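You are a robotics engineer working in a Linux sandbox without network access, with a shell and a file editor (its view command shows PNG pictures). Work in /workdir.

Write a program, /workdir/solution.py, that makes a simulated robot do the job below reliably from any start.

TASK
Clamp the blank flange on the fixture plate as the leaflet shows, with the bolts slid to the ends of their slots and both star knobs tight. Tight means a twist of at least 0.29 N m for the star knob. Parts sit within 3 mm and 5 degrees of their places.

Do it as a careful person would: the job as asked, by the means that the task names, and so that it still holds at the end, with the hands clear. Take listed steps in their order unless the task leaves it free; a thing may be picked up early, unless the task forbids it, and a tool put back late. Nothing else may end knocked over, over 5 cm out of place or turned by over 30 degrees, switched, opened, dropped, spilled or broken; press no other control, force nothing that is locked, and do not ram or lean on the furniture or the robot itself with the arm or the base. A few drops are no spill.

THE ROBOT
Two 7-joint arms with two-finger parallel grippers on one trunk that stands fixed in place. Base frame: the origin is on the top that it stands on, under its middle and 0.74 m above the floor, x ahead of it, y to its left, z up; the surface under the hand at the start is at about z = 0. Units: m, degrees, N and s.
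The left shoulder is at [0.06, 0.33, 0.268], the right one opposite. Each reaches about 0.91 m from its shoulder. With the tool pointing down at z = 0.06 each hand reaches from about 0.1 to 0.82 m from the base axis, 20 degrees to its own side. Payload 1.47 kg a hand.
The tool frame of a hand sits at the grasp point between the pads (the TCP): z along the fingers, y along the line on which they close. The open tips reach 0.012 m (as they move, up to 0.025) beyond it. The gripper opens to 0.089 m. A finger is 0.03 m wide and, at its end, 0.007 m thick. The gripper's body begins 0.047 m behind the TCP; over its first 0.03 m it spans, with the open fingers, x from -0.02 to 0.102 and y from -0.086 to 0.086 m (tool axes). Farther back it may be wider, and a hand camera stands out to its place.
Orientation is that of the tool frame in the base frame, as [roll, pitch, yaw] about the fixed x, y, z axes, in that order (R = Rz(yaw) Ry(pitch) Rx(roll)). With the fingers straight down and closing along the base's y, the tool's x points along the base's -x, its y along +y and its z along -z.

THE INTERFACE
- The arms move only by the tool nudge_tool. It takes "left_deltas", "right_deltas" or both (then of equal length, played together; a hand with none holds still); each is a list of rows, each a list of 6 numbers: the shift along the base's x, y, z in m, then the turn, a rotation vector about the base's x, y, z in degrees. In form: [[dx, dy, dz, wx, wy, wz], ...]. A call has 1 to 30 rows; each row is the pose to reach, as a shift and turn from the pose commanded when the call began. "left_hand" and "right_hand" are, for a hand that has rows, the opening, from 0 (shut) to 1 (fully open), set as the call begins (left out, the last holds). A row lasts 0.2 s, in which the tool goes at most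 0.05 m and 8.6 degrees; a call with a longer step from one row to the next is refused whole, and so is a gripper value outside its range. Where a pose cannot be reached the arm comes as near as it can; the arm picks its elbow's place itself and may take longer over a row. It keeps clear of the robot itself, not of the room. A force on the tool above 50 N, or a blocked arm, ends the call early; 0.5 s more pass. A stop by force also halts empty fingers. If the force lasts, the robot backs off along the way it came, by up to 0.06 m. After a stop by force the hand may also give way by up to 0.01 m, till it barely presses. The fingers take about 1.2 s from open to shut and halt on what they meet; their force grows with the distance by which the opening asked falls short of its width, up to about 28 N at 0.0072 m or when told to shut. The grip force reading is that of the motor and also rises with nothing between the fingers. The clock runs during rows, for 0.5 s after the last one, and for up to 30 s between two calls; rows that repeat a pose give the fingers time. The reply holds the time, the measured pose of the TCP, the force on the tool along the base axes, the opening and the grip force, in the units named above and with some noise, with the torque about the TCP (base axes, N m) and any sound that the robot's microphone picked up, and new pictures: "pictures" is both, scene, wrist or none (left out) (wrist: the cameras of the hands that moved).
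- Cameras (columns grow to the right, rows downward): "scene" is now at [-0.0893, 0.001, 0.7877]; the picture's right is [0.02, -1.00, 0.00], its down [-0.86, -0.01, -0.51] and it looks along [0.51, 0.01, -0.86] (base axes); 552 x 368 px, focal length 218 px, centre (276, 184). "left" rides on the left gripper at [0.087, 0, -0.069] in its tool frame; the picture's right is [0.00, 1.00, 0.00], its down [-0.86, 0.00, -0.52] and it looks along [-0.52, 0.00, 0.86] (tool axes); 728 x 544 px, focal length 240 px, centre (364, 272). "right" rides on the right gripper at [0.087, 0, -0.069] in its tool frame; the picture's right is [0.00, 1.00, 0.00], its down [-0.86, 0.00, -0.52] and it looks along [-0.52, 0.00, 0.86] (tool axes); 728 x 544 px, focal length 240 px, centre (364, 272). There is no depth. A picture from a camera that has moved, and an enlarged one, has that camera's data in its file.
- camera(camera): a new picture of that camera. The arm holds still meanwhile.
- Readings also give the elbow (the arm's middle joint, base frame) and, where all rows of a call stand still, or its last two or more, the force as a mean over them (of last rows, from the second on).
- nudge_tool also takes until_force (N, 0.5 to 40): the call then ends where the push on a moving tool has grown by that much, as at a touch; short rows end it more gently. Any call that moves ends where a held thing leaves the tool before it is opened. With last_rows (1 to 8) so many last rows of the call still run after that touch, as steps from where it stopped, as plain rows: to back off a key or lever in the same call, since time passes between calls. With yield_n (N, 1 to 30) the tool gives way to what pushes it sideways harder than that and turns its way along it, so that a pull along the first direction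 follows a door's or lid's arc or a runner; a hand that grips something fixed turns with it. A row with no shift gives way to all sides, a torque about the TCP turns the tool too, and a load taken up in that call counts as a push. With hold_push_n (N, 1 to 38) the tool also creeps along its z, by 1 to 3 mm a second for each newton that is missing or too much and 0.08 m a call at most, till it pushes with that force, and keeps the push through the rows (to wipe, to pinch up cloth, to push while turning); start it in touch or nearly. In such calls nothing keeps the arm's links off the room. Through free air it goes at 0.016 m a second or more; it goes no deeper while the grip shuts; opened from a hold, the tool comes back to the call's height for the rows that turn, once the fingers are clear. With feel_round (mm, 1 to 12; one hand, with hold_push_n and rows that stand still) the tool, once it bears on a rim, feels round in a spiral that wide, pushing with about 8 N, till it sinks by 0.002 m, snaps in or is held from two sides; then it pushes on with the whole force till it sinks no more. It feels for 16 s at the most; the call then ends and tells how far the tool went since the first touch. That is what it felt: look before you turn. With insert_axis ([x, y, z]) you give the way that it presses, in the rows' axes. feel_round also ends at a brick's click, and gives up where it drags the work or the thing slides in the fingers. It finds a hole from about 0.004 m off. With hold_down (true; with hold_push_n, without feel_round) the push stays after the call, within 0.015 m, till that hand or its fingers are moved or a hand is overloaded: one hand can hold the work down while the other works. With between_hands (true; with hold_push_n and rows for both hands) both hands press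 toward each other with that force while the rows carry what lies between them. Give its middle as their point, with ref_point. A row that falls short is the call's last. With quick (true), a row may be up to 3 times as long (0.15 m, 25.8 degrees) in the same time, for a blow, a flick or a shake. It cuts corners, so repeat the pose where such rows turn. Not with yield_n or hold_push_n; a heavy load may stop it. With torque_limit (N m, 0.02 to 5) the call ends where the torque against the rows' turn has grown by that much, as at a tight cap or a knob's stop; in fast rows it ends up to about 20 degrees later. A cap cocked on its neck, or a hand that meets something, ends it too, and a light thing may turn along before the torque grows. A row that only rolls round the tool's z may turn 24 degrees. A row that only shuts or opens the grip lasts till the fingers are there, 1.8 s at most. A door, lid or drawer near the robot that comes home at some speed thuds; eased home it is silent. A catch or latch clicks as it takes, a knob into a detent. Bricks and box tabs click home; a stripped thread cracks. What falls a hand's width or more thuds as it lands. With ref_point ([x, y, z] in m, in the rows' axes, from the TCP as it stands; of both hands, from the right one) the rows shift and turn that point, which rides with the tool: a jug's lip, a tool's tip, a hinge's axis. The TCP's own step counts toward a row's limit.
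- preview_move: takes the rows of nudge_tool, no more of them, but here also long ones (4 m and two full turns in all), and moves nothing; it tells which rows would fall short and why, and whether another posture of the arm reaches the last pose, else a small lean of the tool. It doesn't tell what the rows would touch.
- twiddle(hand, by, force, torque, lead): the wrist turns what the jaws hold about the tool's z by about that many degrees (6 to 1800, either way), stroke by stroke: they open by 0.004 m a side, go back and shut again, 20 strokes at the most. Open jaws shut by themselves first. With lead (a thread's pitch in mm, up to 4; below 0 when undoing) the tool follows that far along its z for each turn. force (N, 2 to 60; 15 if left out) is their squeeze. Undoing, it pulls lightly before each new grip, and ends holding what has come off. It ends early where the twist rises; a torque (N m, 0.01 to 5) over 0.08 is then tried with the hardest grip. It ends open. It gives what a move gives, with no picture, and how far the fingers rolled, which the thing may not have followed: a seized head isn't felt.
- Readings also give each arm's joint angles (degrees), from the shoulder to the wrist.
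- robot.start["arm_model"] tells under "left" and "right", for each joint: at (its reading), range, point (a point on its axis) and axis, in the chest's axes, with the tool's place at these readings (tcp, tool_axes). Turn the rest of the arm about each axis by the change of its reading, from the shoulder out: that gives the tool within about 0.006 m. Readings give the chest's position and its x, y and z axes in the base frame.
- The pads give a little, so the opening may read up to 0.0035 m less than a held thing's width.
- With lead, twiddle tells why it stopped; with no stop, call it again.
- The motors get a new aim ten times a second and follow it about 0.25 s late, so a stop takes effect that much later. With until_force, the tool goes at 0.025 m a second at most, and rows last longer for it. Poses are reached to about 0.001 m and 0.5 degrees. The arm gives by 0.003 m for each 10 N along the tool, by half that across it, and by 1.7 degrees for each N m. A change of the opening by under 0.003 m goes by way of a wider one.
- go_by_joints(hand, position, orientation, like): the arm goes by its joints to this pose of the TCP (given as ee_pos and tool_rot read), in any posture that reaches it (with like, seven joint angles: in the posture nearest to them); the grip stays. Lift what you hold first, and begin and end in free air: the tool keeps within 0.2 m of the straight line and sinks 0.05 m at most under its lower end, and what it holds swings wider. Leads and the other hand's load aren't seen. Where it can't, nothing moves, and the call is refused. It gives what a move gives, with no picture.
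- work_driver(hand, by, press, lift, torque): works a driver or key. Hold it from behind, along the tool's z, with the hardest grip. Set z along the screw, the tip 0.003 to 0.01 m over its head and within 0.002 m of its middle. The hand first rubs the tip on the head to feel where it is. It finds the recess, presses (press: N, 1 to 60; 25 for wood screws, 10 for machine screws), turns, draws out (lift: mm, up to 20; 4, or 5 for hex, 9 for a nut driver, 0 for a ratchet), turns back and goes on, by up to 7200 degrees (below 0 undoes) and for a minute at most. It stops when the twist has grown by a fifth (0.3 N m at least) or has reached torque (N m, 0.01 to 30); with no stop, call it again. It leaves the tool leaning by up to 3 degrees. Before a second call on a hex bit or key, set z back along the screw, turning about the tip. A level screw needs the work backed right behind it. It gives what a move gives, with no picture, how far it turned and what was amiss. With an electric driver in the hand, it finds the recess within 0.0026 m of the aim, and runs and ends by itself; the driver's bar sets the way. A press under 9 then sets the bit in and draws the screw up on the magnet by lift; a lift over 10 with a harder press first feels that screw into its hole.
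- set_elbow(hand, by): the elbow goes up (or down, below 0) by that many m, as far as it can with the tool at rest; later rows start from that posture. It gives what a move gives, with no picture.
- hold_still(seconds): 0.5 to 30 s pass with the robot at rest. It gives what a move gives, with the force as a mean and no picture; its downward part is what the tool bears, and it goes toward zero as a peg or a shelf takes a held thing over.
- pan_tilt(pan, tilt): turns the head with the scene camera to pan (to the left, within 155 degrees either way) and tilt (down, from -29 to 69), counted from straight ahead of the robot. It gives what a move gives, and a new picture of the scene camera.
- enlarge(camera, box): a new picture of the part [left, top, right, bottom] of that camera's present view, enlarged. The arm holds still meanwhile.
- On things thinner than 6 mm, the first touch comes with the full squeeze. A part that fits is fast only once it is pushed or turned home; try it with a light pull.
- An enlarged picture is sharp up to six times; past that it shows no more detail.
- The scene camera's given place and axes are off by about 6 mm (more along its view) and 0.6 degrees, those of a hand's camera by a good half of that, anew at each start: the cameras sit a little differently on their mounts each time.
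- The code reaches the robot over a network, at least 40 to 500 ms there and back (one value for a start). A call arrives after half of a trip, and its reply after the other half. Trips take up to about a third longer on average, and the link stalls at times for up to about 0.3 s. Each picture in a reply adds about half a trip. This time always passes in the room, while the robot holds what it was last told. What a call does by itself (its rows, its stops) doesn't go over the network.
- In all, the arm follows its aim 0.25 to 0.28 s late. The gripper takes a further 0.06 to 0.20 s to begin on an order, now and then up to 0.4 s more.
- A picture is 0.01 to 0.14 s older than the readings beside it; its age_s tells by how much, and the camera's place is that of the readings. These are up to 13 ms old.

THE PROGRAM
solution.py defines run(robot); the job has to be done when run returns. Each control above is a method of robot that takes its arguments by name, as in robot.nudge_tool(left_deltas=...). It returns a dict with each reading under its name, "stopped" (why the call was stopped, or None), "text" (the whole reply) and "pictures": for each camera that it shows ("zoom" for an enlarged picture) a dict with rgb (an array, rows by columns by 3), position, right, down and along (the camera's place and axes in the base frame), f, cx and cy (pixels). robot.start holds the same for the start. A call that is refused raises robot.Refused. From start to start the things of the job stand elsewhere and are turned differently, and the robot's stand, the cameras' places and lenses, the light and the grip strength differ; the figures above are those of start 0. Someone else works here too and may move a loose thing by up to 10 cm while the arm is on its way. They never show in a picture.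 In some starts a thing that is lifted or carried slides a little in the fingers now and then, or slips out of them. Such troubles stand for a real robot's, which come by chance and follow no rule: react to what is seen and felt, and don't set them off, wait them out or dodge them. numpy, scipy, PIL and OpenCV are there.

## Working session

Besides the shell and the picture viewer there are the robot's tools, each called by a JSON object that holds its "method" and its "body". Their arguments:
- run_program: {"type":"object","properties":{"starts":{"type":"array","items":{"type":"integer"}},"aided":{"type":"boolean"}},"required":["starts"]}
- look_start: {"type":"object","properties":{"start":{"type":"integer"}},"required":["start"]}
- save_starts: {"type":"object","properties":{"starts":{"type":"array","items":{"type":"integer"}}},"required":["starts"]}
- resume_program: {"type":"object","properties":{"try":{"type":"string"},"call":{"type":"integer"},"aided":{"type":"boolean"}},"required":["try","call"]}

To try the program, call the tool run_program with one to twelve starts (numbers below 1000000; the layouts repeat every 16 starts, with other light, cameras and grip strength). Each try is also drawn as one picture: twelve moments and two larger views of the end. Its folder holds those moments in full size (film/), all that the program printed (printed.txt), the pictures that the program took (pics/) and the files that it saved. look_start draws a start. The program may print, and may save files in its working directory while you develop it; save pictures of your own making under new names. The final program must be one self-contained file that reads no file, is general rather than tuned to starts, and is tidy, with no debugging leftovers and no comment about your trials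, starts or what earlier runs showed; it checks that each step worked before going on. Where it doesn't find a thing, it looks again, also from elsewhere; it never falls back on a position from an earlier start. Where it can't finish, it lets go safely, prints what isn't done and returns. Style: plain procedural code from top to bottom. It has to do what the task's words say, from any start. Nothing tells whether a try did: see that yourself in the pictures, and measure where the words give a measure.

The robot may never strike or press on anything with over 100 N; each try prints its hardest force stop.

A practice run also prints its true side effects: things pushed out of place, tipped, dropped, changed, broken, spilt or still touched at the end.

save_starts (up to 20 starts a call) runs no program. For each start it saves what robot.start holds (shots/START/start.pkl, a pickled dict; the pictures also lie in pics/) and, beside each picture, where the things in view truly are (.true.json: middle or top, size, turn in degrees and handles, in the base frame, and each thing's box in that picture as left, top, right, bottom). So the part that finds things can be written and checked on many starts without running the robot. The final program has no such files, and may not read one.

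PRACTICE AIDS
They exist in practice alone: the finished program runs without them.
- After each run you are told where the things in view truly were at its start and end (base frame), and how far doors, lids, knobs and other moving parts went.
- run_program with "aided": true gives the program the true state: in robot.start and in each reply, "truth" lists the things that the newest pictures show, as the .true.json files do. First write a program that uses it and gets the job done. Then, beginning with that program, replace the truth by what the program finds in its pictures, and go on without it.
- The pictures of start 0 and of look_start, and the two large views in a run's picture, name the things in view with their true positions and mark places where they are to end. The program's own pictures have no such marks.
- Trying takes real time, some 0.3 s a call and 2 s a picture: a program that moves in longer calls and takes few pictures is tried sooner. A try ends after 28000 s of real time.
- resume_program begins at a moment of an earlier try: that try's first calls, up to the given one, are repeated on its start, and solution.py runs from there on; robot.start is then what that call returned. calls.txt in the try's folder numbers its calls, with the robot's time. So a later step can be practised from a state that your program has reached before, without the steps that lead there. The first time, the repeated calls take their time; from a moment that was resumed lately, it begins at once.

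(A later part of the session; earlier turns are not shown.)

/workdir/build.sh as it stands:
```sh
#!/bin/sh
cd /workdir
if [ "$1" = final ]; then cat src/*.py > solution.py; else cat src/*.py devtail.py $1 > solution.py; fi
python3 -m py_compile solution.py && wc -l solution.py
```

```bash
cd /workdir && cat src/70_plan.py src/80_handle.py
```

```text
# ---------------------------------------------------------------- choosing a grip

# In mm and degrees: the width between the pads, the height of the pinch on the part, how far the
# finger tips reach past the pinch, and the step between the tool's yaws on the part.
GRIPS = dict(bolt=(11.7, 64, 14, 15), post=(23.6, 24, 7, 15), plug=(29.4, 33, 10, 15), flange=(47.8, 22, 9.5, 15),
             strap=(28.2, 8, 6, 180), washer=(27.8, 5.5, 4, 15), knob=(45.2, 23.5, 10, 60))
SPARE = 0.014
HOVER = 0.06


def width_of(name):
    return GRIPS[name][0] * MM


@functools.cache
def grips(name, fallen=False):
    """The tool's poses on a part, in the part's frame, each after its cost; the best come first."""
    _, height, depth, step = GRIPS[name]
    pitches = (0, -10, 10, -20, 20, -30, 30, -45, 45, -60, 60, -90, 90)
    shares, drops = ((1, 0.5, 0.1), (0, 20, 40) if name == 'bolt' else (0,)) if fallen else ((1, 0.5), (0,))
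    options = []
    for yaw, pitch, aside, share, drop in itertools.product(range(0, 360, step), pitches, (0, 10, -10), shares, drops):
        pad = np.array([aside * MM, 0, tip_reach(width_of(name)) - depth * share * MM])
        options.append((abs(pitch) / 8 + abs(aside) / 7 + 3 * (1 - share) + drop / 30,
                        pointing_down(UP * (height - drop) * MM, yaw) @ frame(turn=(0, pitch, 0)) @ frame(-pad)))
    return sorted(options, key=lambda option: option[0])


def strain(job, hand, opening, poses, cloud):
    """What it costs to have the gripper at some poses: little where there is room, infinite where it can't be."""
    arm, body = job['arms'][hand], gripper_shape(round(opening / MM))
    if lowest(body, poses[0]) < 0.0018 or poses[0][2, 2] > -0.45:
        return np.inf
    costs = []
    for pose in poses:
        angles = posture(arm, pose)
        if angles is None:
            return np.inf
        elbow, wrist, _ = arm_chain(arm, angles)
        room = min(clearance(body, shifted(pose, UP * 0.004), cloud) - 0.004, arm_clearance(job, elbow, wrist, pose))
        own_room = clearance(gripper_shape(round(opening / MM), with_camera=False), pose, job['keep_off'])
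        across = min(bearing(job, other_hand(hand), point)[0] for point in (wrist, pose[:3, 3]))
        if room < 0 or own_room < -0.003 or across < 0.18:
            return np.inf
        limit = np.minimum(angles - arm['limits'][:, 0], arm['limits'][:, 1] - angles)[:6].min()
        costs.append(np.interp(room, [0, 0.004], [2, 0]) + np.interp(own_room, [-0.003, 0.002, 0.02], [10, 2, 0])
                     + np.interp(across, [0.18, 0.27], [10, 0]) + np.interp(limit, [3, 12], [2, 0])
                     + np.interp(np.linalg.norm(wrist - arm['shoulder']), [0.5, 0.62], [0, 1.5]) + abs(angles[6]) / 300)
    return max(costs)


def backed_off(pose, distance):
    return pose @ frame(-UP * distance)


def pick_strain(job, hand, name, pose, cloud):
    """The cost of coming to a grip, and the opening for it.

    Narrow fingers fit into a tight spot; wide open, they pass on both sides of an arm's base."""
    way = [backed_off(pose, HOVER * share) for share in (0, 0.25, 0.5, 1)]
    usual, narrow = width_of(name) + SPARE, width_of(name) + 0.006
    if lowest(gripper_shape(round(usual / MM)), pose) < 0.0018 or posture(job['arms'][hand], pose) is None:
        return np.inf, usual
    room, options = clearance(gripper_shape(round(usual / MM)), pose, cloud), [(0, usual)]
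    if room < 0.0018:
        options.append((4, narrow))
    elif bearing(job, hand, pose[:3, 3])[0] < 0.13:
        options.append((2, FULLY_OPEN))
    return min((extra + strain(job, hand, opening, way, cloud), opening) for extra, opening in options)


def place_strain(job, hand, name, pose, entry, cloud):
    return strain(job, hand, width_of(name) + SPARE, [shifted(pose, UP * rise) for rise in (0, entry + 0.03)], cloud)


def was_refused(job, hand, pose):
    return any(hand == other and np.linalg.norm(pose[:3, 3] - refused[:3, 3]) < 0.02 and np.linalg.norm(turn_of(pose @ inverse(refused))) < 18
               for other, refused in job['refused'])


def has_fallen(part):
    return lean_of(part['pose']) > 15


def choose_grip(job, part, targets, entry, suits=None):
    """The hand, grip and target with which a part is best taken from where it is to one of some targets."""
    name, best = part['name'], dict(cost=np.inf)
    here, there = obstacles(job['things']), obstacles(others(job, part))
    for (cost, grip), hand in itertools.product(grips(name, has_fallen(part)), HANDS):
        pose = part['pose'] @ grip
        if cost >= best['cost']:
            break
        if abs(pose[2, 1]) > 0.52 or was_refused(job, hand, pose):
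            continue
        pick_cost, opening = pick_strain(job, hand, name, pose, here)
        cost += pick_cost + 8 * abs(pose[2, 1]) + 0.5 * (hand in job['parked'])
        for target in targets:
            if cost < best['cost'] and (suits is None or suits(hand, target @ grip)) and not was_refused(job, hand, target @ grip):
                total = cost + place_strain(job, hand, name, target @ grip, entry, there)
                if total < best['cost']:
                    best = dict(cost=total, part=part, hand=hand, grip=grip, opening=opening, target=target, entry=entry)
    return best


def cheapest(plans):
    return min(plans, key=lambda plan: plan['cost'], default=dict(cost=np.inf))


def alike(name, pose):
    """The poses in which a part looks the same as in the given one."""
    return [pose @ frame(turn=UP * yaw) for yaw in range(0, 360, PERIODS.get(name, 30))]


# ---------------------------------------------------------------- handling one part

def in_reach(job, hand, pose):
    row = row_to(job, hand, pose)
    text = job['robot'].preview_move(**{f'{hand}_deltas': [(row * share).tolist() for share in (0.5, 1)]})['text']
    return 'fall short' not in text


def confirm(job, hand, part):
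    """Measures a resting part afresh from where the hand is; tells whether it shows there."""
    name, middle = part['name'], frame(middle_of(part))
    view = among(hand_view(job, hand, middle[:3, 3], MODELS[name]['radius'] + 0.025), others(job, part))
    if lowest(MODELS[name], part['pose']) > 0.004:
        return measure_on_plate(job, part, [view]) > SHOWS
    yaws = (0, 180) if name == 'strap' else (0,)
    pose, score = examine(name, [middle @ frame(turn=UP * yaw) @ inverse(middle) @ part['pose'] for yaw in yaws], [view], 0.008)
    if score > SURE:
        part['pose'] = pose
    return score > SURE


def feel_down(job, hand, name):
    """Sets the finger tips down on what a low part lies on, so that they hold all of its height."""
    if opening_of(job, hand) > width_of(name) + SPARE + 0.003:
        set_fingers(job, hand, width_of(name) + SPARE)
    nudge(job, hand, [0, 0, -0.006, 0, 0, 0], 10, until_force=2.5)


def take(job, plan):
    """Shuts the fingers on a part with the planned grip."""
    part, hand = plan['part'], plan['hand']
    name, planned = part['name'], part['pose'] @ plan['grip']
    ready_fingers(job, hand, plan['opening'])
    if not (travel(job, hand, backed_off(planned, HOVER)) and in_reach(job, hand, planned)):
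        job['refused'].append((hand, planned))
        park(job, hand)
        raise Trouble(f'the {hand} arm does not reach the {name}')
    if not confirm(job, hand, part):
        job['refused'].append((hand, planned))
        raise lost(part)
    pose = part['pose'] @ plan['grip']
    if np.linalg.norm(pose[:3, 3] - planned[:3, 3]) > 0.004 or np.linalg.norm(turn_of(pose @ inverse(planned))) > 12:
        raise Trouble(f'the {name} has shifted')
    if not all(glide(job, hand, backed_off(pose, distance), step, until_force=6) for distance, step in ((0.035, 0.01), (0.006, 0.005), (0, 0.003))):
        glide(job, hand, backed_off(pose, HOVER))
        job['refused'].append((hand, planned))
        raise Trouble(f'the fingers meet something at the {name}')
    if lowest(gripper_shape(round(width_of(name) / MM)), pose) < lowest(MODELS[name], part['pose']) + 0.005:
        feel_down(job, hand, name)
    off = apply(inverse(tool_pose(job, hand)), pose[:3, 3])
    set_fingers(job, hand, 0)
    if abs(opening_of(job, hand) - width_of(name)) > 0.003:
        set_fingers(job, hand, max(opening_of(job, hand) + SPARE, plan['opening']))
        glide(job, hand, backed_off(pose, HOVER))
        raise lost(part)
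    job['held'] = dict(part=part, hand=hand, grip=plan['grip'] @ frame(-off * [1, 0, 1]))


def lift(job):
    """Lifts the held part off its support, and away from the arm's base if it is near that."""
    hand = job['held']['hand']
    tool = tool_pose(job, hand)
    outward = unit((tool[:3, 3] - job['arms'][hand]['shoulder']) * [1, 1, 0]) * max(0.0, 0.115 - bearing(job, hand, tool[:3, 3])[0])
    glide(job, hand, shifted(backed_off(tool, 0.015), UP * 0.01 + outward), step=0.01)
    if measure_hold(job) > 0.012:
        let_down(job)


def measure_hold(job):
    """Measures how the part sits between the fingers; gives how far it has slid or swivelled there."""
    check_hold(job)
    held, before = job['held'], held_pose(job)
    model, tool = MODELS[held['part']['name']], tool_pose(job, held['hand'])
    view = among(hand_view(job, held['hand'], apply(before, model['middle']), model['radius'] + 0.015), others(job, held['part']))
    pinch, angles = tool @ frame(UP * 0.015), np.arange(-18, 19, 3)
    swivels = [pinch @ frame(turn=(0, angle, 0)) @ inverse(pinch) @ before for angle in angles]
    aside = unit(np.cross(UP, tool[:3, 1]))
    axes = np.c_[aside, tool[:3, 1], np.cross(aside, tool[:3, 1])]
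    steps = level_shifts(0.006, 0.018, 0.0005) + (0, 0.01, 0)
    slides = steps @ axes[:, [0, 2, 1]].T
    doubts = np.minimum(abs(steps), 0.012) @ [40, 8, 0] + 0.015 * abs(angles)[:, None]
    scores = np.array([edge_scores(model, swivel, view, slides, 0.0006) for swivel in swivels]) - doubts
    i, j = np.unravel_index(scores.argmax(), scores.shape)
    pose = fit(model, shifted(swivels[i], slides[j]), [view], [0.3, 0.3, 0.3, 0, 0.5, 1], axes, reaches=(1.2, 0.8))
    held['grip'] = inverse(pose) @ tool
    return apart(model, pose, before)


def carry(job, pose):
    """Brings the held part to a pose in free air, allowing for how it sits in the fingers."""
    held = job['held']
    for _ in range(3):
        if not travel(job, held['hand'], pose @ held['grip']):
            raise Trouble(f'there is no way for the {held["part"]["name"]}')
        measure_hold(job)
        if apart(MODELS[held['part']['name']], held_pose(job), pose) < 0.003:
            return


def push_to(job, pose, force=4):
    """Moves the held part slowly toward a pose till it meets something; gives its height over that pose."""
    glide(job, job['held']['hand'], pose @ job['held']['grip'], step=0.0012, until_force=force)
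    check_hold(job)
    return (held_pose(job) - pose)[2, 3]


def lower(job, target, entry):
    """Lowers the held part into its target; tells whether it went in.

    If it is held up it is rubbed round the rim; a bolt would swivel at that, and is tried to both sides instead."""
    hand, name = job['held']['hand'], job['held']['part']['name']
    across = job['plate']['pose'][:3, 1] * MM

    def home():
        return (held_pose(job) - target)[2, 3] < min(0.0035, entry / 2)

    for _ in range(3):
        carry(job, shifted(target, UP * (entry + 0.008)))
        for aside in (0, 0, 0.8, -0.8, 1.6, -1.6) if name == 'bolt' else (0,):
            above = shifted(target, UP * (entry + 0.0025) + across * aside)
            for _ in range(2):
                glide(job, hand, above @ job['held']['grip'], step=0.004)
            push_to(job, shifted(held_pose(job), UP * -(entry + 0.006)), force=3.5)
            if home():
                return True
        for _ in range(0 if name == 'bolt' else 2):
            nudge(job, hand, np.zeros(6), 3, hold_push_n=7, feel_round=4, insert_axis=[0, 0, -1])
            check_hold(job)
            if home():
                return True
        glide(job, hand, shifted(tool_pose(job, hand), UP * (target[2, 3] + entry + 0.008 - held_pose(job)[2, 3])), step=0.005)
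    return False


def let_go(job):
    """Opens the fingers and draws the hand up from the part."""
    part, hand = job['held']['part'], job['held']['hand']
    part['pose'], job['held'] = held_pose(job), None
    set_fingers(job, hand, width_of(part['name']) + SPARE)
    glide(job, hand, shifted(backed_off(tool_pose(job, hand), 0.02), UP * 0.03), step=0.012)


def let_down(job):
    """Lowers the held part straight down till it bears, and lets it go there; it has to be found anew."""
    part = job['held']['part']
    depth = lowest(MODELS[part['name']], held_pose(job)) + 0.005
    nudge(job, job['held']['hand'], [0, 0, -depth, 0, 0, 0], 30, until_force=3)
    let_go(job)
    raise lost(part)


def set_down(job, target):
    """Sets the held part down on the table."""
    part = job['held']['part']
    carry(job, shifted(target, UP * 0.012))
    push_to(job, shifted(target, UP * -0.005), force=3)
    let_go(job)
    part['pose'] = target


def open_spots(job, part):
    """Three open places for a part that the hands reach straight from above, near its way to the plate."""
    spots = apply(job['plate']['pose'], level_shifts(0.24, 0.52, 0.04))
    spots = spots[[0.27 < bearing(job, nearer_hand(job, spot), spot)[0] < 0.5 and spot[0] > 0.12 for spot in spots]]
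    rooms = np.linalg.norm(obstacles(job['things'])[::3, None, :2] - spots[:, :2], axis=2).min(0)
    spots = spots[rooms > min(MODELS[part['name']]['radius'] + 0.05, np.sort(rooms)[-6])]
    ways_there = np.linalg.norm(spots - middle_of(part), axis=1) + np.linalg.norm(spots - job['plate']['pose'][:3, 3], axis=1)
    return spots[np.argsort(ways_there)][:6:2]


def upright_places(job, part):
    return [pose for spot in open_spots(job, part) for pose in alike(part['name'], frame(spot))]


def lying_places(job, part):
    """Poses in which a fallen part lies on an open place, across the line from the nearer arm."""
    centred, poses = shifted(part['pose'], -middle_of(part)), []
    for spot, across in itertools.product(open_spots(job, part), (90, -90)):
        out = spot - job['arms'][nearer_hand(job, spot)]['shoulder']
        pose = frame(turn=UP * (across + np.degrees(np.arctan2(out[1], out[0]) - np.arctan2(centred[1, 2], centred[0, 2])))) @ centred
        poses.append(shifted(pose, spot - UP * lowest(MODELS[part['name']], pose)))
    return poses


def plan_relay(job, part):
    """A plan to set a part on an open place from where it can be taken better: upright if that can be done."""
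    plan = choose_grip(job, part, upright_places(job, part), 0)
    if plan['cost'] > 15 and has_fallen(part):
        plan = cheapest([plan, choose_grip(job, part, lying_places(job, part), 0)])
    return dict(plan, cost=plan['cost'] + 6, relay=True)


def put_away(job):
    """Sets the held part down on an open place, or else where it came from, or else where it is."""
    held = job['held']
    part, cloud = held['part'], obstacles(others(job, held['part']))
    places = sorted(upright_places(job, part), key=lambda place: place_strain(job, held['hand'], part['name'], place @ held['grip'], 0, cloud))
    for place in places[:3] + [part['pose']]:
        if travel(job, held['hand'], shifted(place, UP * 0.012) @ held['grip']):
            return set_down(job, place)
    let_down(job)


def find_again(job, part):
    """Looks for a lost part near its last place."""
    job['things'] = others(job, part)
    place = middle_of(part) * [1, 1, 0]
    views = look_at(job, place, 0.2, 3, height=0.18)
    for fallen in (False, True):
        if missing(job)[part['name']]:
            find_parts(job, views, place, (0.2, 0.2), fallen)


def look_everywhere(job, name, seats):
    """Looks for what is missing of a kind all over the table, and then on the plate and in some seats."""
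    views = []
    for turn in (0, 20):
        if missing(job)[name]:
            views += [view for hand in HANDS for view in look_over_table(job, hand, turn)]
        for fallen in (False, True):
            if missing(job)[name]:
                search_table(job, views, fallen)
        if missing(job)[name]:
            search_plate(job, name, seats)
```

```bash
cd /workdir && cat src/85_steps.py src/90_run.py
```

```text
# ---------------------------------------------------------------- the steps of the leaflet

# In the leaflet's order and in mm: a seat's distance to either side of the plate's middle, its
# height, and how far the part is lowered after it first meets anything.
SEATS = dict(bolt=(87, 12, 22), post=(128, 22, 12), plug=(0, 20, 14), flange=(0, 44, 22),
             strap=(95.5, 54, 36), washer=(87, 68, 22), knob=(87, 76, 4.2))
STEPS = [(name, side) for name, (aside, _, _) in SEATS.items() for side in ((1, -1) if aside else (1,))]
SIDE_NAMES = {1: ' on the left', -1: ' on the right'}
POCKET = np.array([-0.068, 0, 0])
GIVE = np.array([0.15, 0.15, 0.3]) * MM
THREAD_START = 0.0098
LEAD = 0.00175
SNUG, TIGHT = 0.12, 0.42


def seat_of(job, name, side):
    aside, height, _ = SEATS[name]
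    return job['plate']['pose'] @ frame((0, aside * side * MM, height * MM), UP * -90 * side)


def mouth_of(job, name, side):
    """Where a part comes to rest when it is lowered: a bolt before its slot, a knob on top of its thread."""
    mouth = seat_of(job, name, side)
    if name in ('washer', 'knob'):
        mouth[:2, 3] += 0.75 * (job['seated']['bolt', side]['pose'] - mouth)[:2, 3]
    return shifted(mouth, dict(bolt=job['plate']['pose'][:3, :3] @ POCKET, knob=UP * THREAD_START).get(name, 0 * UP))


def seat_offset(job, part, side):
    """How far a part is from its seat along the plate's axes, in mm; infinitely far if it is tipped or turned."""
    seat = seat_of(job, part['name'], side)
    if has_fallen(part) or (part['name'] == 'strap' and abs(wrap(yaw_of(part['pose']) - yaw_of(seat))) > 5):
        return np.full(3, np.inf)
    return abs((part['pose'] - seat)[:3, 3] @ job['plate']['pose'][:3, :3]) / MM


def has_entered(job, part, side):
    """Whether a part is in its seat; for a bolt, anywhere in its slot; for a knob, anywhere on its thread."""
    return (seat_offset(job, part, side) < dict(bolt=(75, 4, 4), washer=(4, 4, 4), knob=(5, 5, 12)).get(part['name'], 3)).all()


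def suits_step(job, name, hand, pose):
    """Whether a tool pose will do at a seat: to push a bolt squarely, to hold all of a washer, to turn a knob."""
    if name == 'bolt':
        return abs(pose[:3, 1] @ job['plate']['pose'][:3, 0]) > 0.95
    if name == 'washer':
        return lean_of(pose) > 165
    if name == 'knob':
        angles = posture(job['arms'][hand], pose)
        return lean_of(pose) > 179 and angles is not None and angles[6] * job['arms'][hand]['signs'][6] < 20
    return True


def loose_parts(job, names):
    return [thing for thing in others(job, *job['seated'].values()) if thing['name'] in names]


def plan_step(job, name, side):
    """The best plan to bring a loose part of a kind to its seat, or else to a better place, or to clear the way to it."""
    parts, targets = loose_parts(job, [name]), alike(name, mouth_of(job, name, side))
    plan = cheapest(choose_grip(job, part, targets, SEATS[name][2] * MM, functools.partial(suits_step, job, name)) for part in parts)
    if plan['cost'] > 9:
        plan = cheapest([plan, *(plan_relay(job, part) for part in parts if plan['cost'] == np.inf or not part.get('relayed'))])

    def distance(other):
        return min(np.linalg.norm(middle_of(other) - middle_of(part)) for part in parts)

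    for other in sorted(loose_parts(job, SEATS), key=distance):
        if plan['cost'] == np.inf and 0 < distance(other) < 0.14 and not other.get('relayed'):
            plan = plan_relay(job, other)
    if plan['cost'] == np.inf:
        raise Stuck(f'there is no way to grip the {name}')
    return plan


def slide_home(job, seat):
    """Slides the held bolt along its slot till it meets the end, giving way to the slot's walls."""
    hand, along = job['held']['hand'], job['plate']['pose'][:3, 0]
    off = (seat - held_pose(job))[:3, 3] * [1, 1, 0]
    left = off @ along
    push_to(job, shifted(held_pose(job), off - along * left))
    for _ in range(8):
        force = reading(job, hand, 'contact_force')
        give = (force - along * (force @ along)) * GIVE
        nudge(job, hand, np.r_[along * min(left + 0.005, 0.026) + give, 0, 0, 0], 8, until_force=8)
        check_hold(job)
        before, left = left, (seat - held_pose(job))[:3, 3] @ along
        if left < 0.002 and before - left < min(before + 0.005, 0.026) - 0.002:
            return
    raise Trouble('the bolt does not slide to the end of its slot')


def wound(job, hand):
    """How far the wrist is turned clockwise from the middle of its range."""
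    return reading(job, hand, 'joint angles')[6] * job['arms'][hand]['signs'][6]


def screw_tight(job, seat):
    """Turns the held knob down its bolt, stroke by stroke, and then tight."""
    hand, left = job['held']['hand'], np.clip((held_pose(job) - seat)[2, 3], 0, THREAD_START)
    last_height = seat[2, 3] + grips('knob')[0][1][2, 3]
    height, snug = last_height + left, left < 0.003
    for _ in range(16):
        if not snug:
            turn, before = 125 - wound(job, hand), wound(job, hand)
            snug = not nudge(job, hand, [0, 0, -LEAD * turn / 360, 0, 0, -turn], int(np.ceil(turn / 20)), torque_limit=SNUG)
            height = max(height - LEAD * (wound(job, hand) - before) / 360, last_height)
            check_hold(job)
        twists = [0, 0]
        while snug and wound(job, hand) < 150:
            nudge(job, hand, [0, 0, 0, 0, 0, -5])
            twists.append(abs(reading(job, hand, 'moment')[2]))
            if min(twists[-2:]) > TIGHT - 0.03 and np.mean(twists[-2:]) > TIGHT:
                return
            snug = len(twists) < 8 or np.mean(twists[-3:]) > SNUG / 2
        held, job['held'] = job['held'], None
        set_fingers(job, hand, 0.062)
        turn = (wound(job, hand) + 130) // 60 * 60
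        nudge(job, hand, [0, 0, 0, 0, 0, turn], int(np.ceil(turn / 22)))
        glide(job, hand, pointing_down((*seat[:2, 3], height), yaw_of(tool_pose(job, hand))))
        set_fingers(job, hand, 0)
        job['held'] = dict(held, grip=grips('knob')[0][1])
        check_hold(job)
    raise Trouble('the knob does not get tight')


def check_seat(job, hand, part, side):
    """Makes sure that a part that was let go sits in its seat, and sees whether it has dragged the bolt."""
    name, seat = part['name'], seat_of(job, part['name'], side)
    part['pose'] = frame((*part['pose'][:2, 3], seat[2, 3]), UP * yaw_of(part['pose']))
    middle, half_width = middle_of(part), MODELS[name]['radius'] + 0.025
    views = [hand_view(job, hand, middle, half_width)]
    if measure_on_plate(job, part, views) < SHOWS or not has_entered(job, part, side):
        views = look_at(job, middle, half_width, 2, middle[2] + 0.09)
        if measure_on_plate(job, part, views) < SHOWS:
            raise lost(part)
    if name in ('strap', 'washer'):
        measure_on_plate(job, job['seated']['bolt', side], views)
    if not has_entered(job, part, side) or (name == 'bolt' and seat_offset(job, part, side)[0] > 2):
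        raise Trouble(f'the {name} is not quite in its place')


def bring(job, plan):
    """Takes a part from where it rests and lowers it into its seat, or sets it down on a better place."""
    take(job, plan)
    lift(job)
    if plan.get('relay'):
        set_down(job, plan['target'])
        plan['part']['relayed'] = not has_fallen(plan['part'])
    elif not lower(job, plan['target'], plan['entry']):
        job['refused'].append((plan['hand'], plan['target'] @ plan['grip']))
        raise Trouble(f'the {plan["part"]["name"]} does not go into its place')


def take_in_place(job, part, side):
    """Grips a bolt in its slot or a knob on its thread; gives the plan."""
    target = frame(seat_of(job, part['name'], side)[:3, 3], UP * yaw_of(part['pose']))
    plan = choose_grip(job, part, [target], 0, functools.partial(suits_step, job, part['name']))
    if plan['cost'] == np.inf:
        raise Stuck(f'there is no way to grip the {part["name"]} again')
    take(job, plan)
    return plan


def free_hands(job):
    """Lets go of a held part that has entered a seat; sets any other down."""
    if job['held'] is None:
        return
    if any(has_entered(job, dict(job['held']['part'], pose=held_pose(job)), side) for side in (1, -1)):
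        let_go(job)
    else:
        put_away(job)


def recover(job, name, side):
    """Frees the hands after a trouble, and finds what is lost or still missing for a step."""
    free_hands(job)
    for part in [thing for thing in job['things'] if thing.get('lost')]:
        find_again(job, part)
    look_everywhere(job, name, [seat_of(job, name, side), mouth_of(job, name, side)])
    if missing(job)[name]:
        raise Stuck(f'a {name} is not to be found')


def try_step(job, name, side):
    """One attempt at a step; gives the part if it is then in its seat."""
    recover(job, name, side)
    entered = [part for part in loose_parts(job, [name]) if has_entered(job, part, side)]
    if entered and name not in ('bolt', 'knob'):
        return entered[0]
    if entered:
        plan = take_in_place(job, entered[0], side)
    else:
        plan = plan_step(job, name, side)
        bring(job, plan)
    if plan.get('relay'):
        return None
    if name == 'bolt':
        slide_home(job, seat_of(job, name, side))
    if name == 'knob':
        screw_tight(job, seat_of(job, name, side))
    let_go(job)
    check_seat(job, plan['hand'], plan['part'], side)
    return plan['part']


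def fit_part(job, name, side):
    """Does one step of the leaflet on one side."""
    for _ in range(12):
        try:
            part = try_step(job, name, side)
            if part is not None:
                job['seated'][name, side] = part
                return
        except Trouble as trouble:
            print(f'{trouble}; trying again')
    raise Stuck(f'the {name} does not come into its place')


def stand_clear(job):
    """Sets down what is still held, and takes both arms to the sides."""
    for _ in range(3):
        try:
            free_hands(job)
            for hand in HANDS:
                park(job, hand)
            return
        except (Stuck, job['robot'].Refused) as trouble:
            print(f'while standing clear: {trouble}')


def run(robot):
    arms = {hand: arm_model(robot.start, hand) for hand in HANDS}
    body = [dict(name='mast', pose=frame())] + [dict(name='column', pose=frame(arm['shoulder'] * [1, 1, 0])) for arm in arms.values()]
    job = dict(robot=robot, now=dict(robot.start), arms=arms, things=body, mounts=dict.fromkeys(HANDS, MOUNT),
               tints={hand: {} for hand in HANDS}, held=None, parked=set(), refused=[], seated={},
               keep_off=obstacles([dict(column, name='keep_off') for column in body[1:]]))
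    try:
        clear_the_view(job)
        find_plate_and_leaflet(job)
        survey(job)
        for name, side in STEPS:
            fit_part(job, name, side)
        # The second strap may have settled the flange under the first, so the first knob is tried once more.
        del job['seated']['knob', 1]
        fit_part(job, 'knob', 1)
        print('The flange is clamped and both knobs are tight.')
    except Exception as reason:
        print(f'Stopped: {reason}.')
        print('Not done:', ', '.join(name + SIDE_NAMES[side] * bool(SEATS[name][0]) for name, side in STEPS if (name, side) not in job['seated']))
    stand_clear(job)
```

```bash
cd /workdir && ./build.sh drop.py && cp -r src old/src_024
```

```text
1825 solution.py
```

{"method": "run_program", "body": {"starts": [272,274,278,280], "aided": true}}

```text
start 272: the program ran to its end; ended at 1650 s after 759 calls; force stops 0; side effects: none; picture: runs/024_start272/film.png
truly, at the start (base frame, m): centring plug middle [0.177, 0.086, 0.023], turned 138.0 degrees; blank flange middle [0.459, 0.442, 0.016], turned 14.0 degrees; heel post middle [0.369, 0.296, 0.02], turned -12.0 degrees; slot bolt middle [0.362, -0.402, 0.039], turned -164.0 degrees; clamp strap middle [0.513, -0.228, 0.007], turned 117.0 degrees; thick washer middle [0.429, -0.09, 0.004], turned -49.0 degrees; heel post middle [0.194, 0.296, 0.02], turned -94.0 degrees; slot bolt middle [0.377, -0.215, 0.039], turned 136.0 degrees; clamp strap middle [0.363, -0.321, 0.007], turned -175.0 degrees; thick washer middle [0.509, -0.327, 0.004], turned 34.0 degrees; star knob middle [0.17, -0.248, 0.015], turned 35.0 degrees; star knob middle [0.198, -0.332, 0.015], turned -132.0 degrees; leaflet middle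 [0.607, 0.069, 0.133], turned -95.0 degrees; pin holder middle [0.265, 0.37, 0.011], turned -90.0 degrees
truly, at the end (base frame, m): centring plug middle [0.34, 0.07, 0.043], turned 121.0 degrees; blank flange middle [0.34, 0.07, 0.06], turned -46.0 degrees; slot bolt middle [0.339, 0.157, 0.052], turned -93.0 degrees; clamp strap middle [0.34, 0.165, 0.061], turned 89.0 degrees; thick washer middle [0.34, 0.157, 0.072], turned -52.0 degrees; heel post middle [0.34, 0.198, 0.042], turned 174.0 degrees; slot bolt middle [0.34, -0.017, 0.052], turned 177.0 degrees; clamp strap middle [0.34, -0.025, 0.061], turned -90.0 degrees; thick washer middle [0.34, -0.017, 0.072], turned -18.0 degrees; star knob middle [0.34, -0.017, 0.091], turned -37.0 degrees; star knob middle [0.339, 0.157, 0.091], turned -110.0 degrees
the bolt is not where it was; trying again
sabotage; trying again
the post is not where it was; trying again
the post has shifted; trying again
the plug is not where it was; trying again
there is no way for the plug; trying again
the washer is not where it was; trying again
The flange is clamped and both knobs are tight.
cpu 403 MB 371

start 274: the program ran to its end; ended at 911 s after 709 calls; force stops 0; side effects: none; picture: runs/024_start274/film.png
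truly, at the start (base frame, m): centring plug middle [0.34, 0.403, 0.023], turned 103.0 degrees; blank flange middle [0.394, 0.532, 0.016], turned -1.0 degrees; heel post middle [0.145, 0.176, 0.02], turned -36.0 degrees; slot bolt middle [0.427, -0.168, 0.039], turned -138.0 degrees; clamp strap middle [0.258, -0.202, 0.007], turned 120.0 degrees; thick washer middle [0.352, -0.244, 0.004], turned -88.0 degrees; heel post middle [0.427, 0.306, 0.02], turned 123.0 degrees; slot bolt middle [0.148, -0.194, 0.039], turned -84.0 degrees; clamp strap middle [0.568, -0.147, 0.007], turned -172.0 degrees; thick washer middle [0.478, -0.164, 0.004], turned 28.0 degrees; star knob middle [0.388, -0.056, 0.015], turned 151.0 degrees; star knob middle [0.195, -0.329, 0.015], turned 96.0 degrees; leaflet middle [0.594, 0.191, 0.133], turned -92.0 degrees; pin holder middle [0.265, 0.47, 0.011], turned -90.0 degrees
truly, at the end (base frame, m): centring plug middle [0.34, 0.403, 0.023], turned 103.0 degrees; blank flange middle [0.394, 0.532, 0.016], turned -1.0 degrees; heel post middle [0.34, 0.298, 0.042], turned -64.0 degrees; slot bolt middle [0.34, 0.258, 0.051], turned -180.0 degrees; clamp strap middle [0.258, -0.202, 0.007], turned 120.0 degrees; thick washer middle [0.352, -0.244, 0.004], turned -88.0 degrees; heel post middle [0.261, -0.071, 0.012], turned -131.0 degrees; slot bolt middle [0.34, 0.083, 0.051], turned -90.0 degrees; clamp strap middle [0.568, -0.147, 0.007], turned -172.0 degrees; thick washer middle [0.478, -0.164, 0.004], turned 28.0 degrees; star knob middle [0.388, -0.056, 0.015], turned 151.0 degrees; star knob middle [0.195, -0.329, 0.015], turned 96.0 degrees; pin holder middle [0.265, 0.47, 0.011], turned -90.0 degrees
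the bolt is not where it was; trying again
sabotage; trying again
the post is not where it was; trying again
there is no way for the post; trying again
there is no way for the post; trying again
there is no way for the post; trying again
there is no way for the post; trying again
there is no way for the post; trying again
there is no way for the post; trying again
there is no way for the post; trying again
there is no way for the post; trying again
there is no way for the post; trying again
there is no way for the post; trying again
there is no way for the post; trying again
Stopped: the post does not come into its place.
Not done: post on the right, plug, flange, strap on the left, strap on the right, washer on the left, washer on the right, knob on the left, knob on the right
cpu 334 MB 375

start 278: the program ran to its end; ended at 1160 s after 625 calls; force stops 0; side effects: none; picture: runs/024_start278/film.png
truly, at the start (base frame, m): centring plug middle [0.418, 0.507, 0.023], turned 1.0 degrees; blank flange middle [0.445, 0.381, 0.016], turned -89.0 degrees; heel post middle [0.195, 0.174, 0.02], turned -94.0 degrees; slot bolt middle [0.149, -0.199, 0.039], turned 57.0 degrees; clamp strap middle [0.34, -0.318, 0.007], turned -172.0 degrees; thick washer middle [0.478, -0.235, 0.004], turned 49.0 degrees; heel post middle [0.189, 0.31, 0.02], turned 14.0 degrees; slot bolt middle [0.239, 0.025, 0.039], turned 109.0 degrees; clamp strap middle [0.438, -0.128, 0.007], turned 120.0 degrees; thick washer middle [0.226, -0.124, 0.004], turned 56.0 degrees; star knob middle [0.424, -0.38, 0.015], turned 176.0 degrees; star knob middle [0.123, -0.078, 0.015], turned -128.0 degrees; leaflet middle [0.6, 0.044, 0.133], turned -90.0 degrees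; pin holder middle [0.265, 0.37, 0.011], turned -90.0 degrees
truly, at the end (base frame, m): centring plug middle [0.34, 0.07, 0.043], turned -79.0 degrees; blank flange middle [0.34, 0.07, 0.06], turned -119.0 degrees; heel post middle [0.34, 0.198, 0.042], turned -6.0 degrees; slot bolt middle [0.339, -0.017, 0.052], turned 86.0 degrees; clamp strap middle [0.34, -0.025, 0.061], turned -89.0 degrees; thick washer middle [0.34, 0.157, 0.072], turned -9.0 degrees; slot bolt middle [0.339, 0.157, 0.052], turned 87.0 degrees; clamp strap middle [0.34, 0.166, 0.061], turned 90.0 degrees; star knob middle [0.339, 0.157, 0.091], turned -166.0 degrees; star knob middle [0.34, -0.017, 0.091], turned 148.0 degrees
the bolt is not where it was; trying again
sabotage; trying again
the plug is not where it was; trying again
the plug has shifted; trying again
the washer is not where it was; trying again
The flange is clamped and both knobs are tight.
cpu 326 MB 370

start 280: the program ran to its end; ended at 1271 s after 614 calls; force stops 0; side effects: none; picture: runs/024_start280/film.png
truly, at the start (base frame, m): centring plug middle [0.259, 0.584, 0.023], turned -177.0 degrees; blank flange middle [0.48, 0.427, 0.016], turned -90.0 degrees; heel post middle [0.446, 0.106, 0.02], turned 174.0 degrees; slot bolt middle [0.094, 0.073, 0.039], turned 107.0 degrees; clamp strap middle [0.257, -0.24, 0.007], turned 91.0 degrees; thick washer middle [0.224, -0.002, 0.004], turned 147.0 degrees; heel post middle [0.182, 0.254, 0.02], turned 156.0 degrees; slot bolt middle [0.404, -0.052, 0.039], turned -34.0 degrees; clamp strap middle [0.08, -0.18, 0.007], turned -147.0 degrees; thick washer middle [0.165, -0.174, 0.004], turned -30.0 degrees; star knob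 middle [0.241, -0.097, 0.015], turned -68.0 degrees; star knob middle [0.383, -0.131, 0.015], turned -147.0 degrees; leaflet middle [0.596, 0.083, 0.133], turned -94.0 degrees; pin holder middle [0.265, 0.42, 0.011], turned -90.0 degrees
truly, at the end (base frame, m): centring plug middle [0.34, 0.12, 0.043], turned -10.0 degrees; blank flange middle [0.34, 0.12, 0.06], turned -121.0 degrees; heel post middle [0.34, -0.008, 0.042], turned 32.0 degrees; slot bolt middle [0.34, 0.207, 0.051], turned 90.0 degrees; clamp strap middle [0.34, 0.216, 0.061], turned 90.0 degrees; thick washer middle [0.282, 0.036, 0.026], turned 165.0 degrees; heel post middle [0.34, 0.248, 0.042], turned 95.0 degrees; slot bolt middle [0.34, 0.033, 0.051], turned -180.0 degrees; clamp strap middle [0.34, 0.024, 0.061], turned -90.0 degrees; thick washer middle [0.165, -0.174, 0.004], turned -30.0 degrees; star knob middle [0.241, -0.097, 0.015], turned -68.0 degrees; star knob middle [0.383, -0.131, 0.015], turned -147.0 degrees; pin holder middle [0.265, 0.42, 0.011], turned -90.0 degrees
the bolt is not where it was; trying again
sabotage; trying again
the post is not where it was; trying again
the plug is not where it was; trying again
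the plug is not where it was; trying again
the washer is not where it was; trying again
Stopped: a washer is not to be found.
Not done: washer on the left, washer on the right, knob on the left, knob on the right
cpu 501 MB 462
```

```bash
cd /workdir && grep -n "=====\|DROPPED\|raises\|CRASH\|search_plate\|plan_step\|put_away\|let_down" runs/024_start274/debug.txt | head -80; echo; sed -n '/DROPPED post/,+60p' runs/024_start274/debug.txt | cut -c1-260
```

```text
3:[51] ===== bolt 1 t 83.8
4:[51] plan_step left cost 2.9 relay None open 0.026 at [ 0.4273 -0.1672  0.    ] pitch 10 yaw 105
8:[69] DROPPED bolt [([0.435, -0.153, 0.039], 0, 4.0), ([0.148, -0.194, 0.039], 0, -84.0)]
9:[69] check_hold raises Trouble the bolt is not where it was
10:[69] try_step raises Trouble the bolt is not where it was
13:[81] plan_step left cost 2.9 relay None open 0.026 at [ 0.4352 -0.1529 -0.    ] pitch 10 yaw 105
21:[103] try_step raises Trouble sabotage
31:[119] ===== bolt -1 t 265.2
32:[119] plan_step right cost 3.9 relay None open 0.026 at [ 0.1482 -0.1934  0.    ] pitch 20 yaw 75
45:[145] ===== post 1 t 314.0
46:[145] plan_step left cost 4.5 relay None open 0.038 at [ 0.427   0.3062 -0.    ] pitch 10 yaw -90
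50:[162] DROPPED post [([0.145, 0.176, 0.02], 0, -36.0), ([0.428, 0.344, 0.012], 90, -163.0)]
51:[162] check_hold raises Trouble the post is not where it was
52:[162] try_step raises Trouble the post is not where it was
58:[187] plan_step left cost 4.0 relay None open 0.038 at [0.1452 0.1754 0.    ] pitch 20 yaw -90
68:[214] ===== post -1 t 489.4
69:[214] plan_step left cost 19.3 relay True open 0.038 at [0.4341 0.3249 0.0116] pitch 90 yaw -38
76:[232] plan_step right cost 11.5 relay None open 0.038 at [ 0.2756 -0.0814  0.0116] pitch 30 yaw 180
86:[255] lower raises Trouble there is no way for the post
87:[255] try_step raises Trouble there is no way for the post
108:[279] put_away done
109:[279] plan_step right cost 11.2 relay None open 0.038 at [ 0.2762 -0.0816  0.0116] pitch 30 yaw 180
119:[297] lower raises Trouble there is no way for the post
120:[297] try_step raises Trouble there is no way for the post
141:[322] put_away done
142:[322] plan_step right cost 10.9 relay None open 0.038 at [ 0.2772 -0.0817  0.0116] pitch 30 yaw 180
152:[340] lower raises Trouble there is no way for the post
153:[340] try_step raises Trouble there is no way for the post
174:[364] put_away done
175:[364] plan_step right cost 11.0 relay None open 0.038 at [ 0.2776 -0.0816  0.0116] pitch 30 yaw 180
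185:[383] lower raises Trouble there is no way for the post
186:[383] try_step raises Trouble there is no way for the post
207:[407] put_away done
208:[407] plan_step right cost 11.2 relay None open 0.038 at [ 0.2776 -0.0819  0.0116] pitch 30 yaw 180
218:[425] lower raises Trouble there is no way for the post
219:[425] try_step raises Trouble there is no way for the post
240:[449] put_away done
241:[449] plan_step right cost 11.3 relay None open 0.038 at [ 0.2765 -0.0825  0.0116] pitch 30 yaw 180
251:[467] lower raises Trouble there is no way for the post
252:[467] try_step raises Trouble there is no way for the post
273:[495] put_away done
274:[495] plan_step right cost 11.6 relay None open 0.038 at [ 0.2766 -0.082   0.0116] pitch 30 yaw 180
284:[513] lower raises Trouble there is no way for the post
285:[513] try_step raises Trouble there is no way for the post
306:[537] put_away done
307:[537] plan_step right cost 11.6 relay None open 0.038 at [ 0.276  -0.0813  0.0116] pitch 30 yaw 180
317:[555] lower raises Trouble there is no way for the post
318:[555] try_step raises Trouble there is no way for the post
339:[579] put_away done
340:[579] plan_step right cost 11.7 relay None open 0.038 at [ 0.2763 -0.0818  0.0116] pitch 30 yaw 180
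350:[597] lower raises Trouble there is no way for the post
351:[597] try_step raises Trouble there is no way for the post
372:[621] put_away done
373:[621] plan_step right cost 11.9 relay None open 0.038 at [ 0.2754 -0.0817  0.0116] pitch 30 yaw 180
383:[639] lower raises Trouble there is no way for the post
384:[639] try_step raises Trouble there is no way for the post
405:[663] put_away done
406:[663] plan_step right cost 12.0 relay None open 0.038 at [ 0.2756 -0.0822  0.0116] pitch 30 yaw 180
416:[681] lower raises Trouble there is no way for the post
417:[681] try_step raises Trouble there is no way for the post
418:[681] fit_part raises Stuck the post does not come into its place
439:[705] put_away done

[162] DROPPED post [([0.145, 0.176, 0.02], 0, -36.0), ([0.428, 0.344, 0.012], 90, -163.0)]
[162] check_hold raises Trouble the post is not where it was
[162] try_step raises Trouble the post is not where it was
[163] detect nothing
[163] detect nothing
[163] find_again last [0.4347 0.3065 0.0888]
[180] detect post(0.428,0.332,0) 0.49
[187] detect post(0.434,0.325,90) 0.73
[187] plan_step left cost 4.0 relay None open 0.038 at [0.1452 0.1754 0.    ] pitch 20 yaw -90
[192] confirm True 1.21 moved [-0.4  0.3  0. ] err [-0.1 -0.3 -0.6] yaw -0.5 tilt 0.0/0
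[196] take width 0.024 z 0.0412 F [-0.1  0.5  0.4]
[198] measure_hold change [-0.  -0.1 -0.1] [0. 0. 0.] err [-0.2  0.1 -0.1] yaw -0.3 tilt 0.4/0
[202] measure_hold change [ 0.2 -0.   0.4] [ 0. -0.  0.] err [ 0.2  0.  -1.3] yaw -0.2 tilt 0.3/1
[205] push_to left [-0.2 -0.4 -3.2] F [-0.5 -0.4  1.5] stop
[205] lower True off [-0.2  0.3 -0.3]
[208] measure_on_plate post score 0.00 [0.34   0.2987 0.022 ] err [ 0.   0.7 -0.6] yaw 0.2 tilt 0.0/0
[214] measure_on_plate post score 0.92 [0.3403 0.298  0.022 ] err [ 0.3  0.  -0.6] yaw -0.1 tilt 0.0/0
[214] check_seat [ 0.  -0.4 -0. ]
[214] ===== post -1 t 489.4
[214] plan_step left cost 19.3 relay True open 0.038 at [0.4341 0.3249 0.0116] pitch 90 yaw -38
[218] confirm True 0.95 moved [-0.2 -0.1  0. ] err [ 0.4 -0.7 -0.4] yaw 0.1 tilt 90.0/90
[222] feel_down z 0.0245 F [-0.2 -0.5  0.5] True
[223] take width 0.0236 z 0.0252 F [1.3 0.1 1.8]
[225] measure_hold change [ 0.   0.1 -0. ] [0.  0.1 0.3] err [ 0.3 -0.2  0.2] yaw -0.1 tilt 90.0/90
[229] measure_hold change [ 0.   0.1 -0. ] [-0.   0.1  0.1] err [ 0.3 -0.5  0.1] yaw -0.4 tilt 90.2/90
[230] push_to left [-0.5 -0.6 -6. ] F [-0.3  0.8  0.5] stop
[232] plan_step right cost 11.5 relay None open 0.038 at [ 0.2756 -0.0814  0.0116] pitch 30 yaw 180
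[241] confirm True 0.80 moved [ 0.6 -0.2  0. ] err [ 0.9 -0.6 -0.4] yaw -0.3 tilt 90.0/90
[245] take width 0.0234 z 0.032 F [1.  0.4 1.1]
[247] measure_hold change [-0.  -0.2  0. ] [ 0.1 -0.  -0. ] err [ 0.3 -0.1 -0.5] yaw 0.1 tilt 90.1/90
[249]    REFUSED go_by_joints right [0.298 0.043 0.165] [ 67.  -6.   0. 140. -43.  42. -81.] it found no way there; nothing moved
[250]    REFUSED go_by_joints right [0.306 0.043 0.135] [ 65.  -2.   0. 140. -47.  38. -77.] it found no way there; nothing moved
[251]    REFUSED go_by_joints right [0.306 0.043 0.135] [ 65.  -2.   0. 140. -47.  38. -77.] it found no way there; nothing moved
[252]    REFUSED go_by_joints right [0.298 0.043 0.165] [ 67.  -6.   0. 140. -43.  42. -81.] it found no way there; nothing moved
[253]    REFUSED go_by_joints right [0.298 0.043 0.165] [ 67.  -6.   0. 140. -43.  42. -81.] it found no way there; nothing moved
[255]    REFUSED go_by_joints right [0.32  0.043 0.082] [ 62.   7.   0. 139. -57.  32. -69.] it found no way there; nothing moved
[255] lower raises Trouble there is no way for the post
[255] try_step raises Trouble there is no way for the post
[256]    REFUSED go_by_joints right [ 0.18  -0.009  0.052] [ 74.  16.   0. 128.  -9.  65. -10.] it found no way there; nothing moved
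[257]    REFUSED go_by_joints right [ 0.18  -0.009  0.052] [ 74.  16.   0. 128.  -9.  65. -10.] it found no way there; nothing moved
[258]    REFUSED go_by_joints right [0.18  0.013 0.135] [ 75.  10.   0. 120.  -7.  79. -11.] it found no way there; nothing moved
[259]    REFUSED go_by_joints right [0.18  0.013 0.135] [ 75.  10.   0. 120.  -7.  79. -11.] it found no way there; nothing moved
[260]    REFUSED go_by_joints right [ 0.18  -0.009  0.052] [ 74.  16.   0. 128.  -9.  65. -10.] it found no way there; nothing moved
[261]    REFUSED go_by_joints right [0.18  0.021 0.165] [ 76.   9.   0. 116.  -7.  84. -12.] it found no way there; nothing moved
[262]    REFUSED go_by_joints right [ 0.17  -0.012  0.052] [ 82.  11.   0. 135. -21.  59. -23.] it found no way there; nothing moved
[263]    REFUSED go_by_joints right [ 0.17  -0.012  0.052] [ 82.  11.   0. 135. -21.  59. -23.] it found no way there; nothing moved
[264]    REFUSED go_by_joints right [0.159 0.007 0.135] [ 84.   4.   0. 128. -18.  73. -27.] it found no way there; nothing moved
[265]    REFUSED go_by_joints right [0.159 0.007 0.135] [ 84.   4.   0. 128. -18.  73. -27.] it found no way there; nothing moved
[266]    REFUSED go_by_joints right [ 0.17  -0.012  0.052] [ 82.  11.   0. 135. -21.  59. -23.] it found no way there; nothing moved
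[267]    REFUSED go_by_joints right [0.155 0.014 0.165] [ 85.   2.   0. 125. -17.  79. -28.] it found no way there; nothing moved
[268]    REFUSED go_by_joints right [ 0.223 -0.03   0.135] [ 48.  -1.   0. 135.  23.  69.  35.] it found no way there; nothing moved
[269]    REFUSED go_by_joints right [ 0.223 -0.03   0.135] [ 48.  -1.   0. 135.  23.  69.  35.] it found no way there; nothing moved
[270]    REFUSED go_by_joints right [ 0.231 -0.03   0.165] [ 47.  -3.   0. 132.  22.  74.  36.] it found no way there; nothing moved
[271]    REFUSED go_by_joints right [ 0.231 -0.03   0.165] [ 47.  -3.   0. 132.  22.  74.  36.] it found no way there; nothing moved
[272]    REFUSED go_by_joints right [ 0.24 -0.03  0.2 ] [ 45.  -5.   0. 128.  21.  80.  37.] it found no way there; nothing moved
[273]    REFUSED go_by_joints right [ 0.24 -0.03  0.2 ] [ 45.  -5.   0. 128.  21.  80.  37.] it found no way there; nothing moved
[276] measure_hold change [-0.  -0.1 -0.1] [ 0. -0. -0.] err [ 0.7 -0.4 -0.8] yaw -0.3 tilt 90.1/90
[277] push_to left [-0.5  0.1 -4.9] F [0.6 0.4 0.7] stop
[279] put_away done
[279] plan_step right cost 11.2 relay None open 0.038 at [ 0.2762 -0.0816  0.0116] pitch 30 yaw 180
[283] confirm True 0.81 moved [ 1.  -0.2  0. ] err [ 0.9  0.2 -0.4] yaw 0.4 tilt 90.0/90
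```

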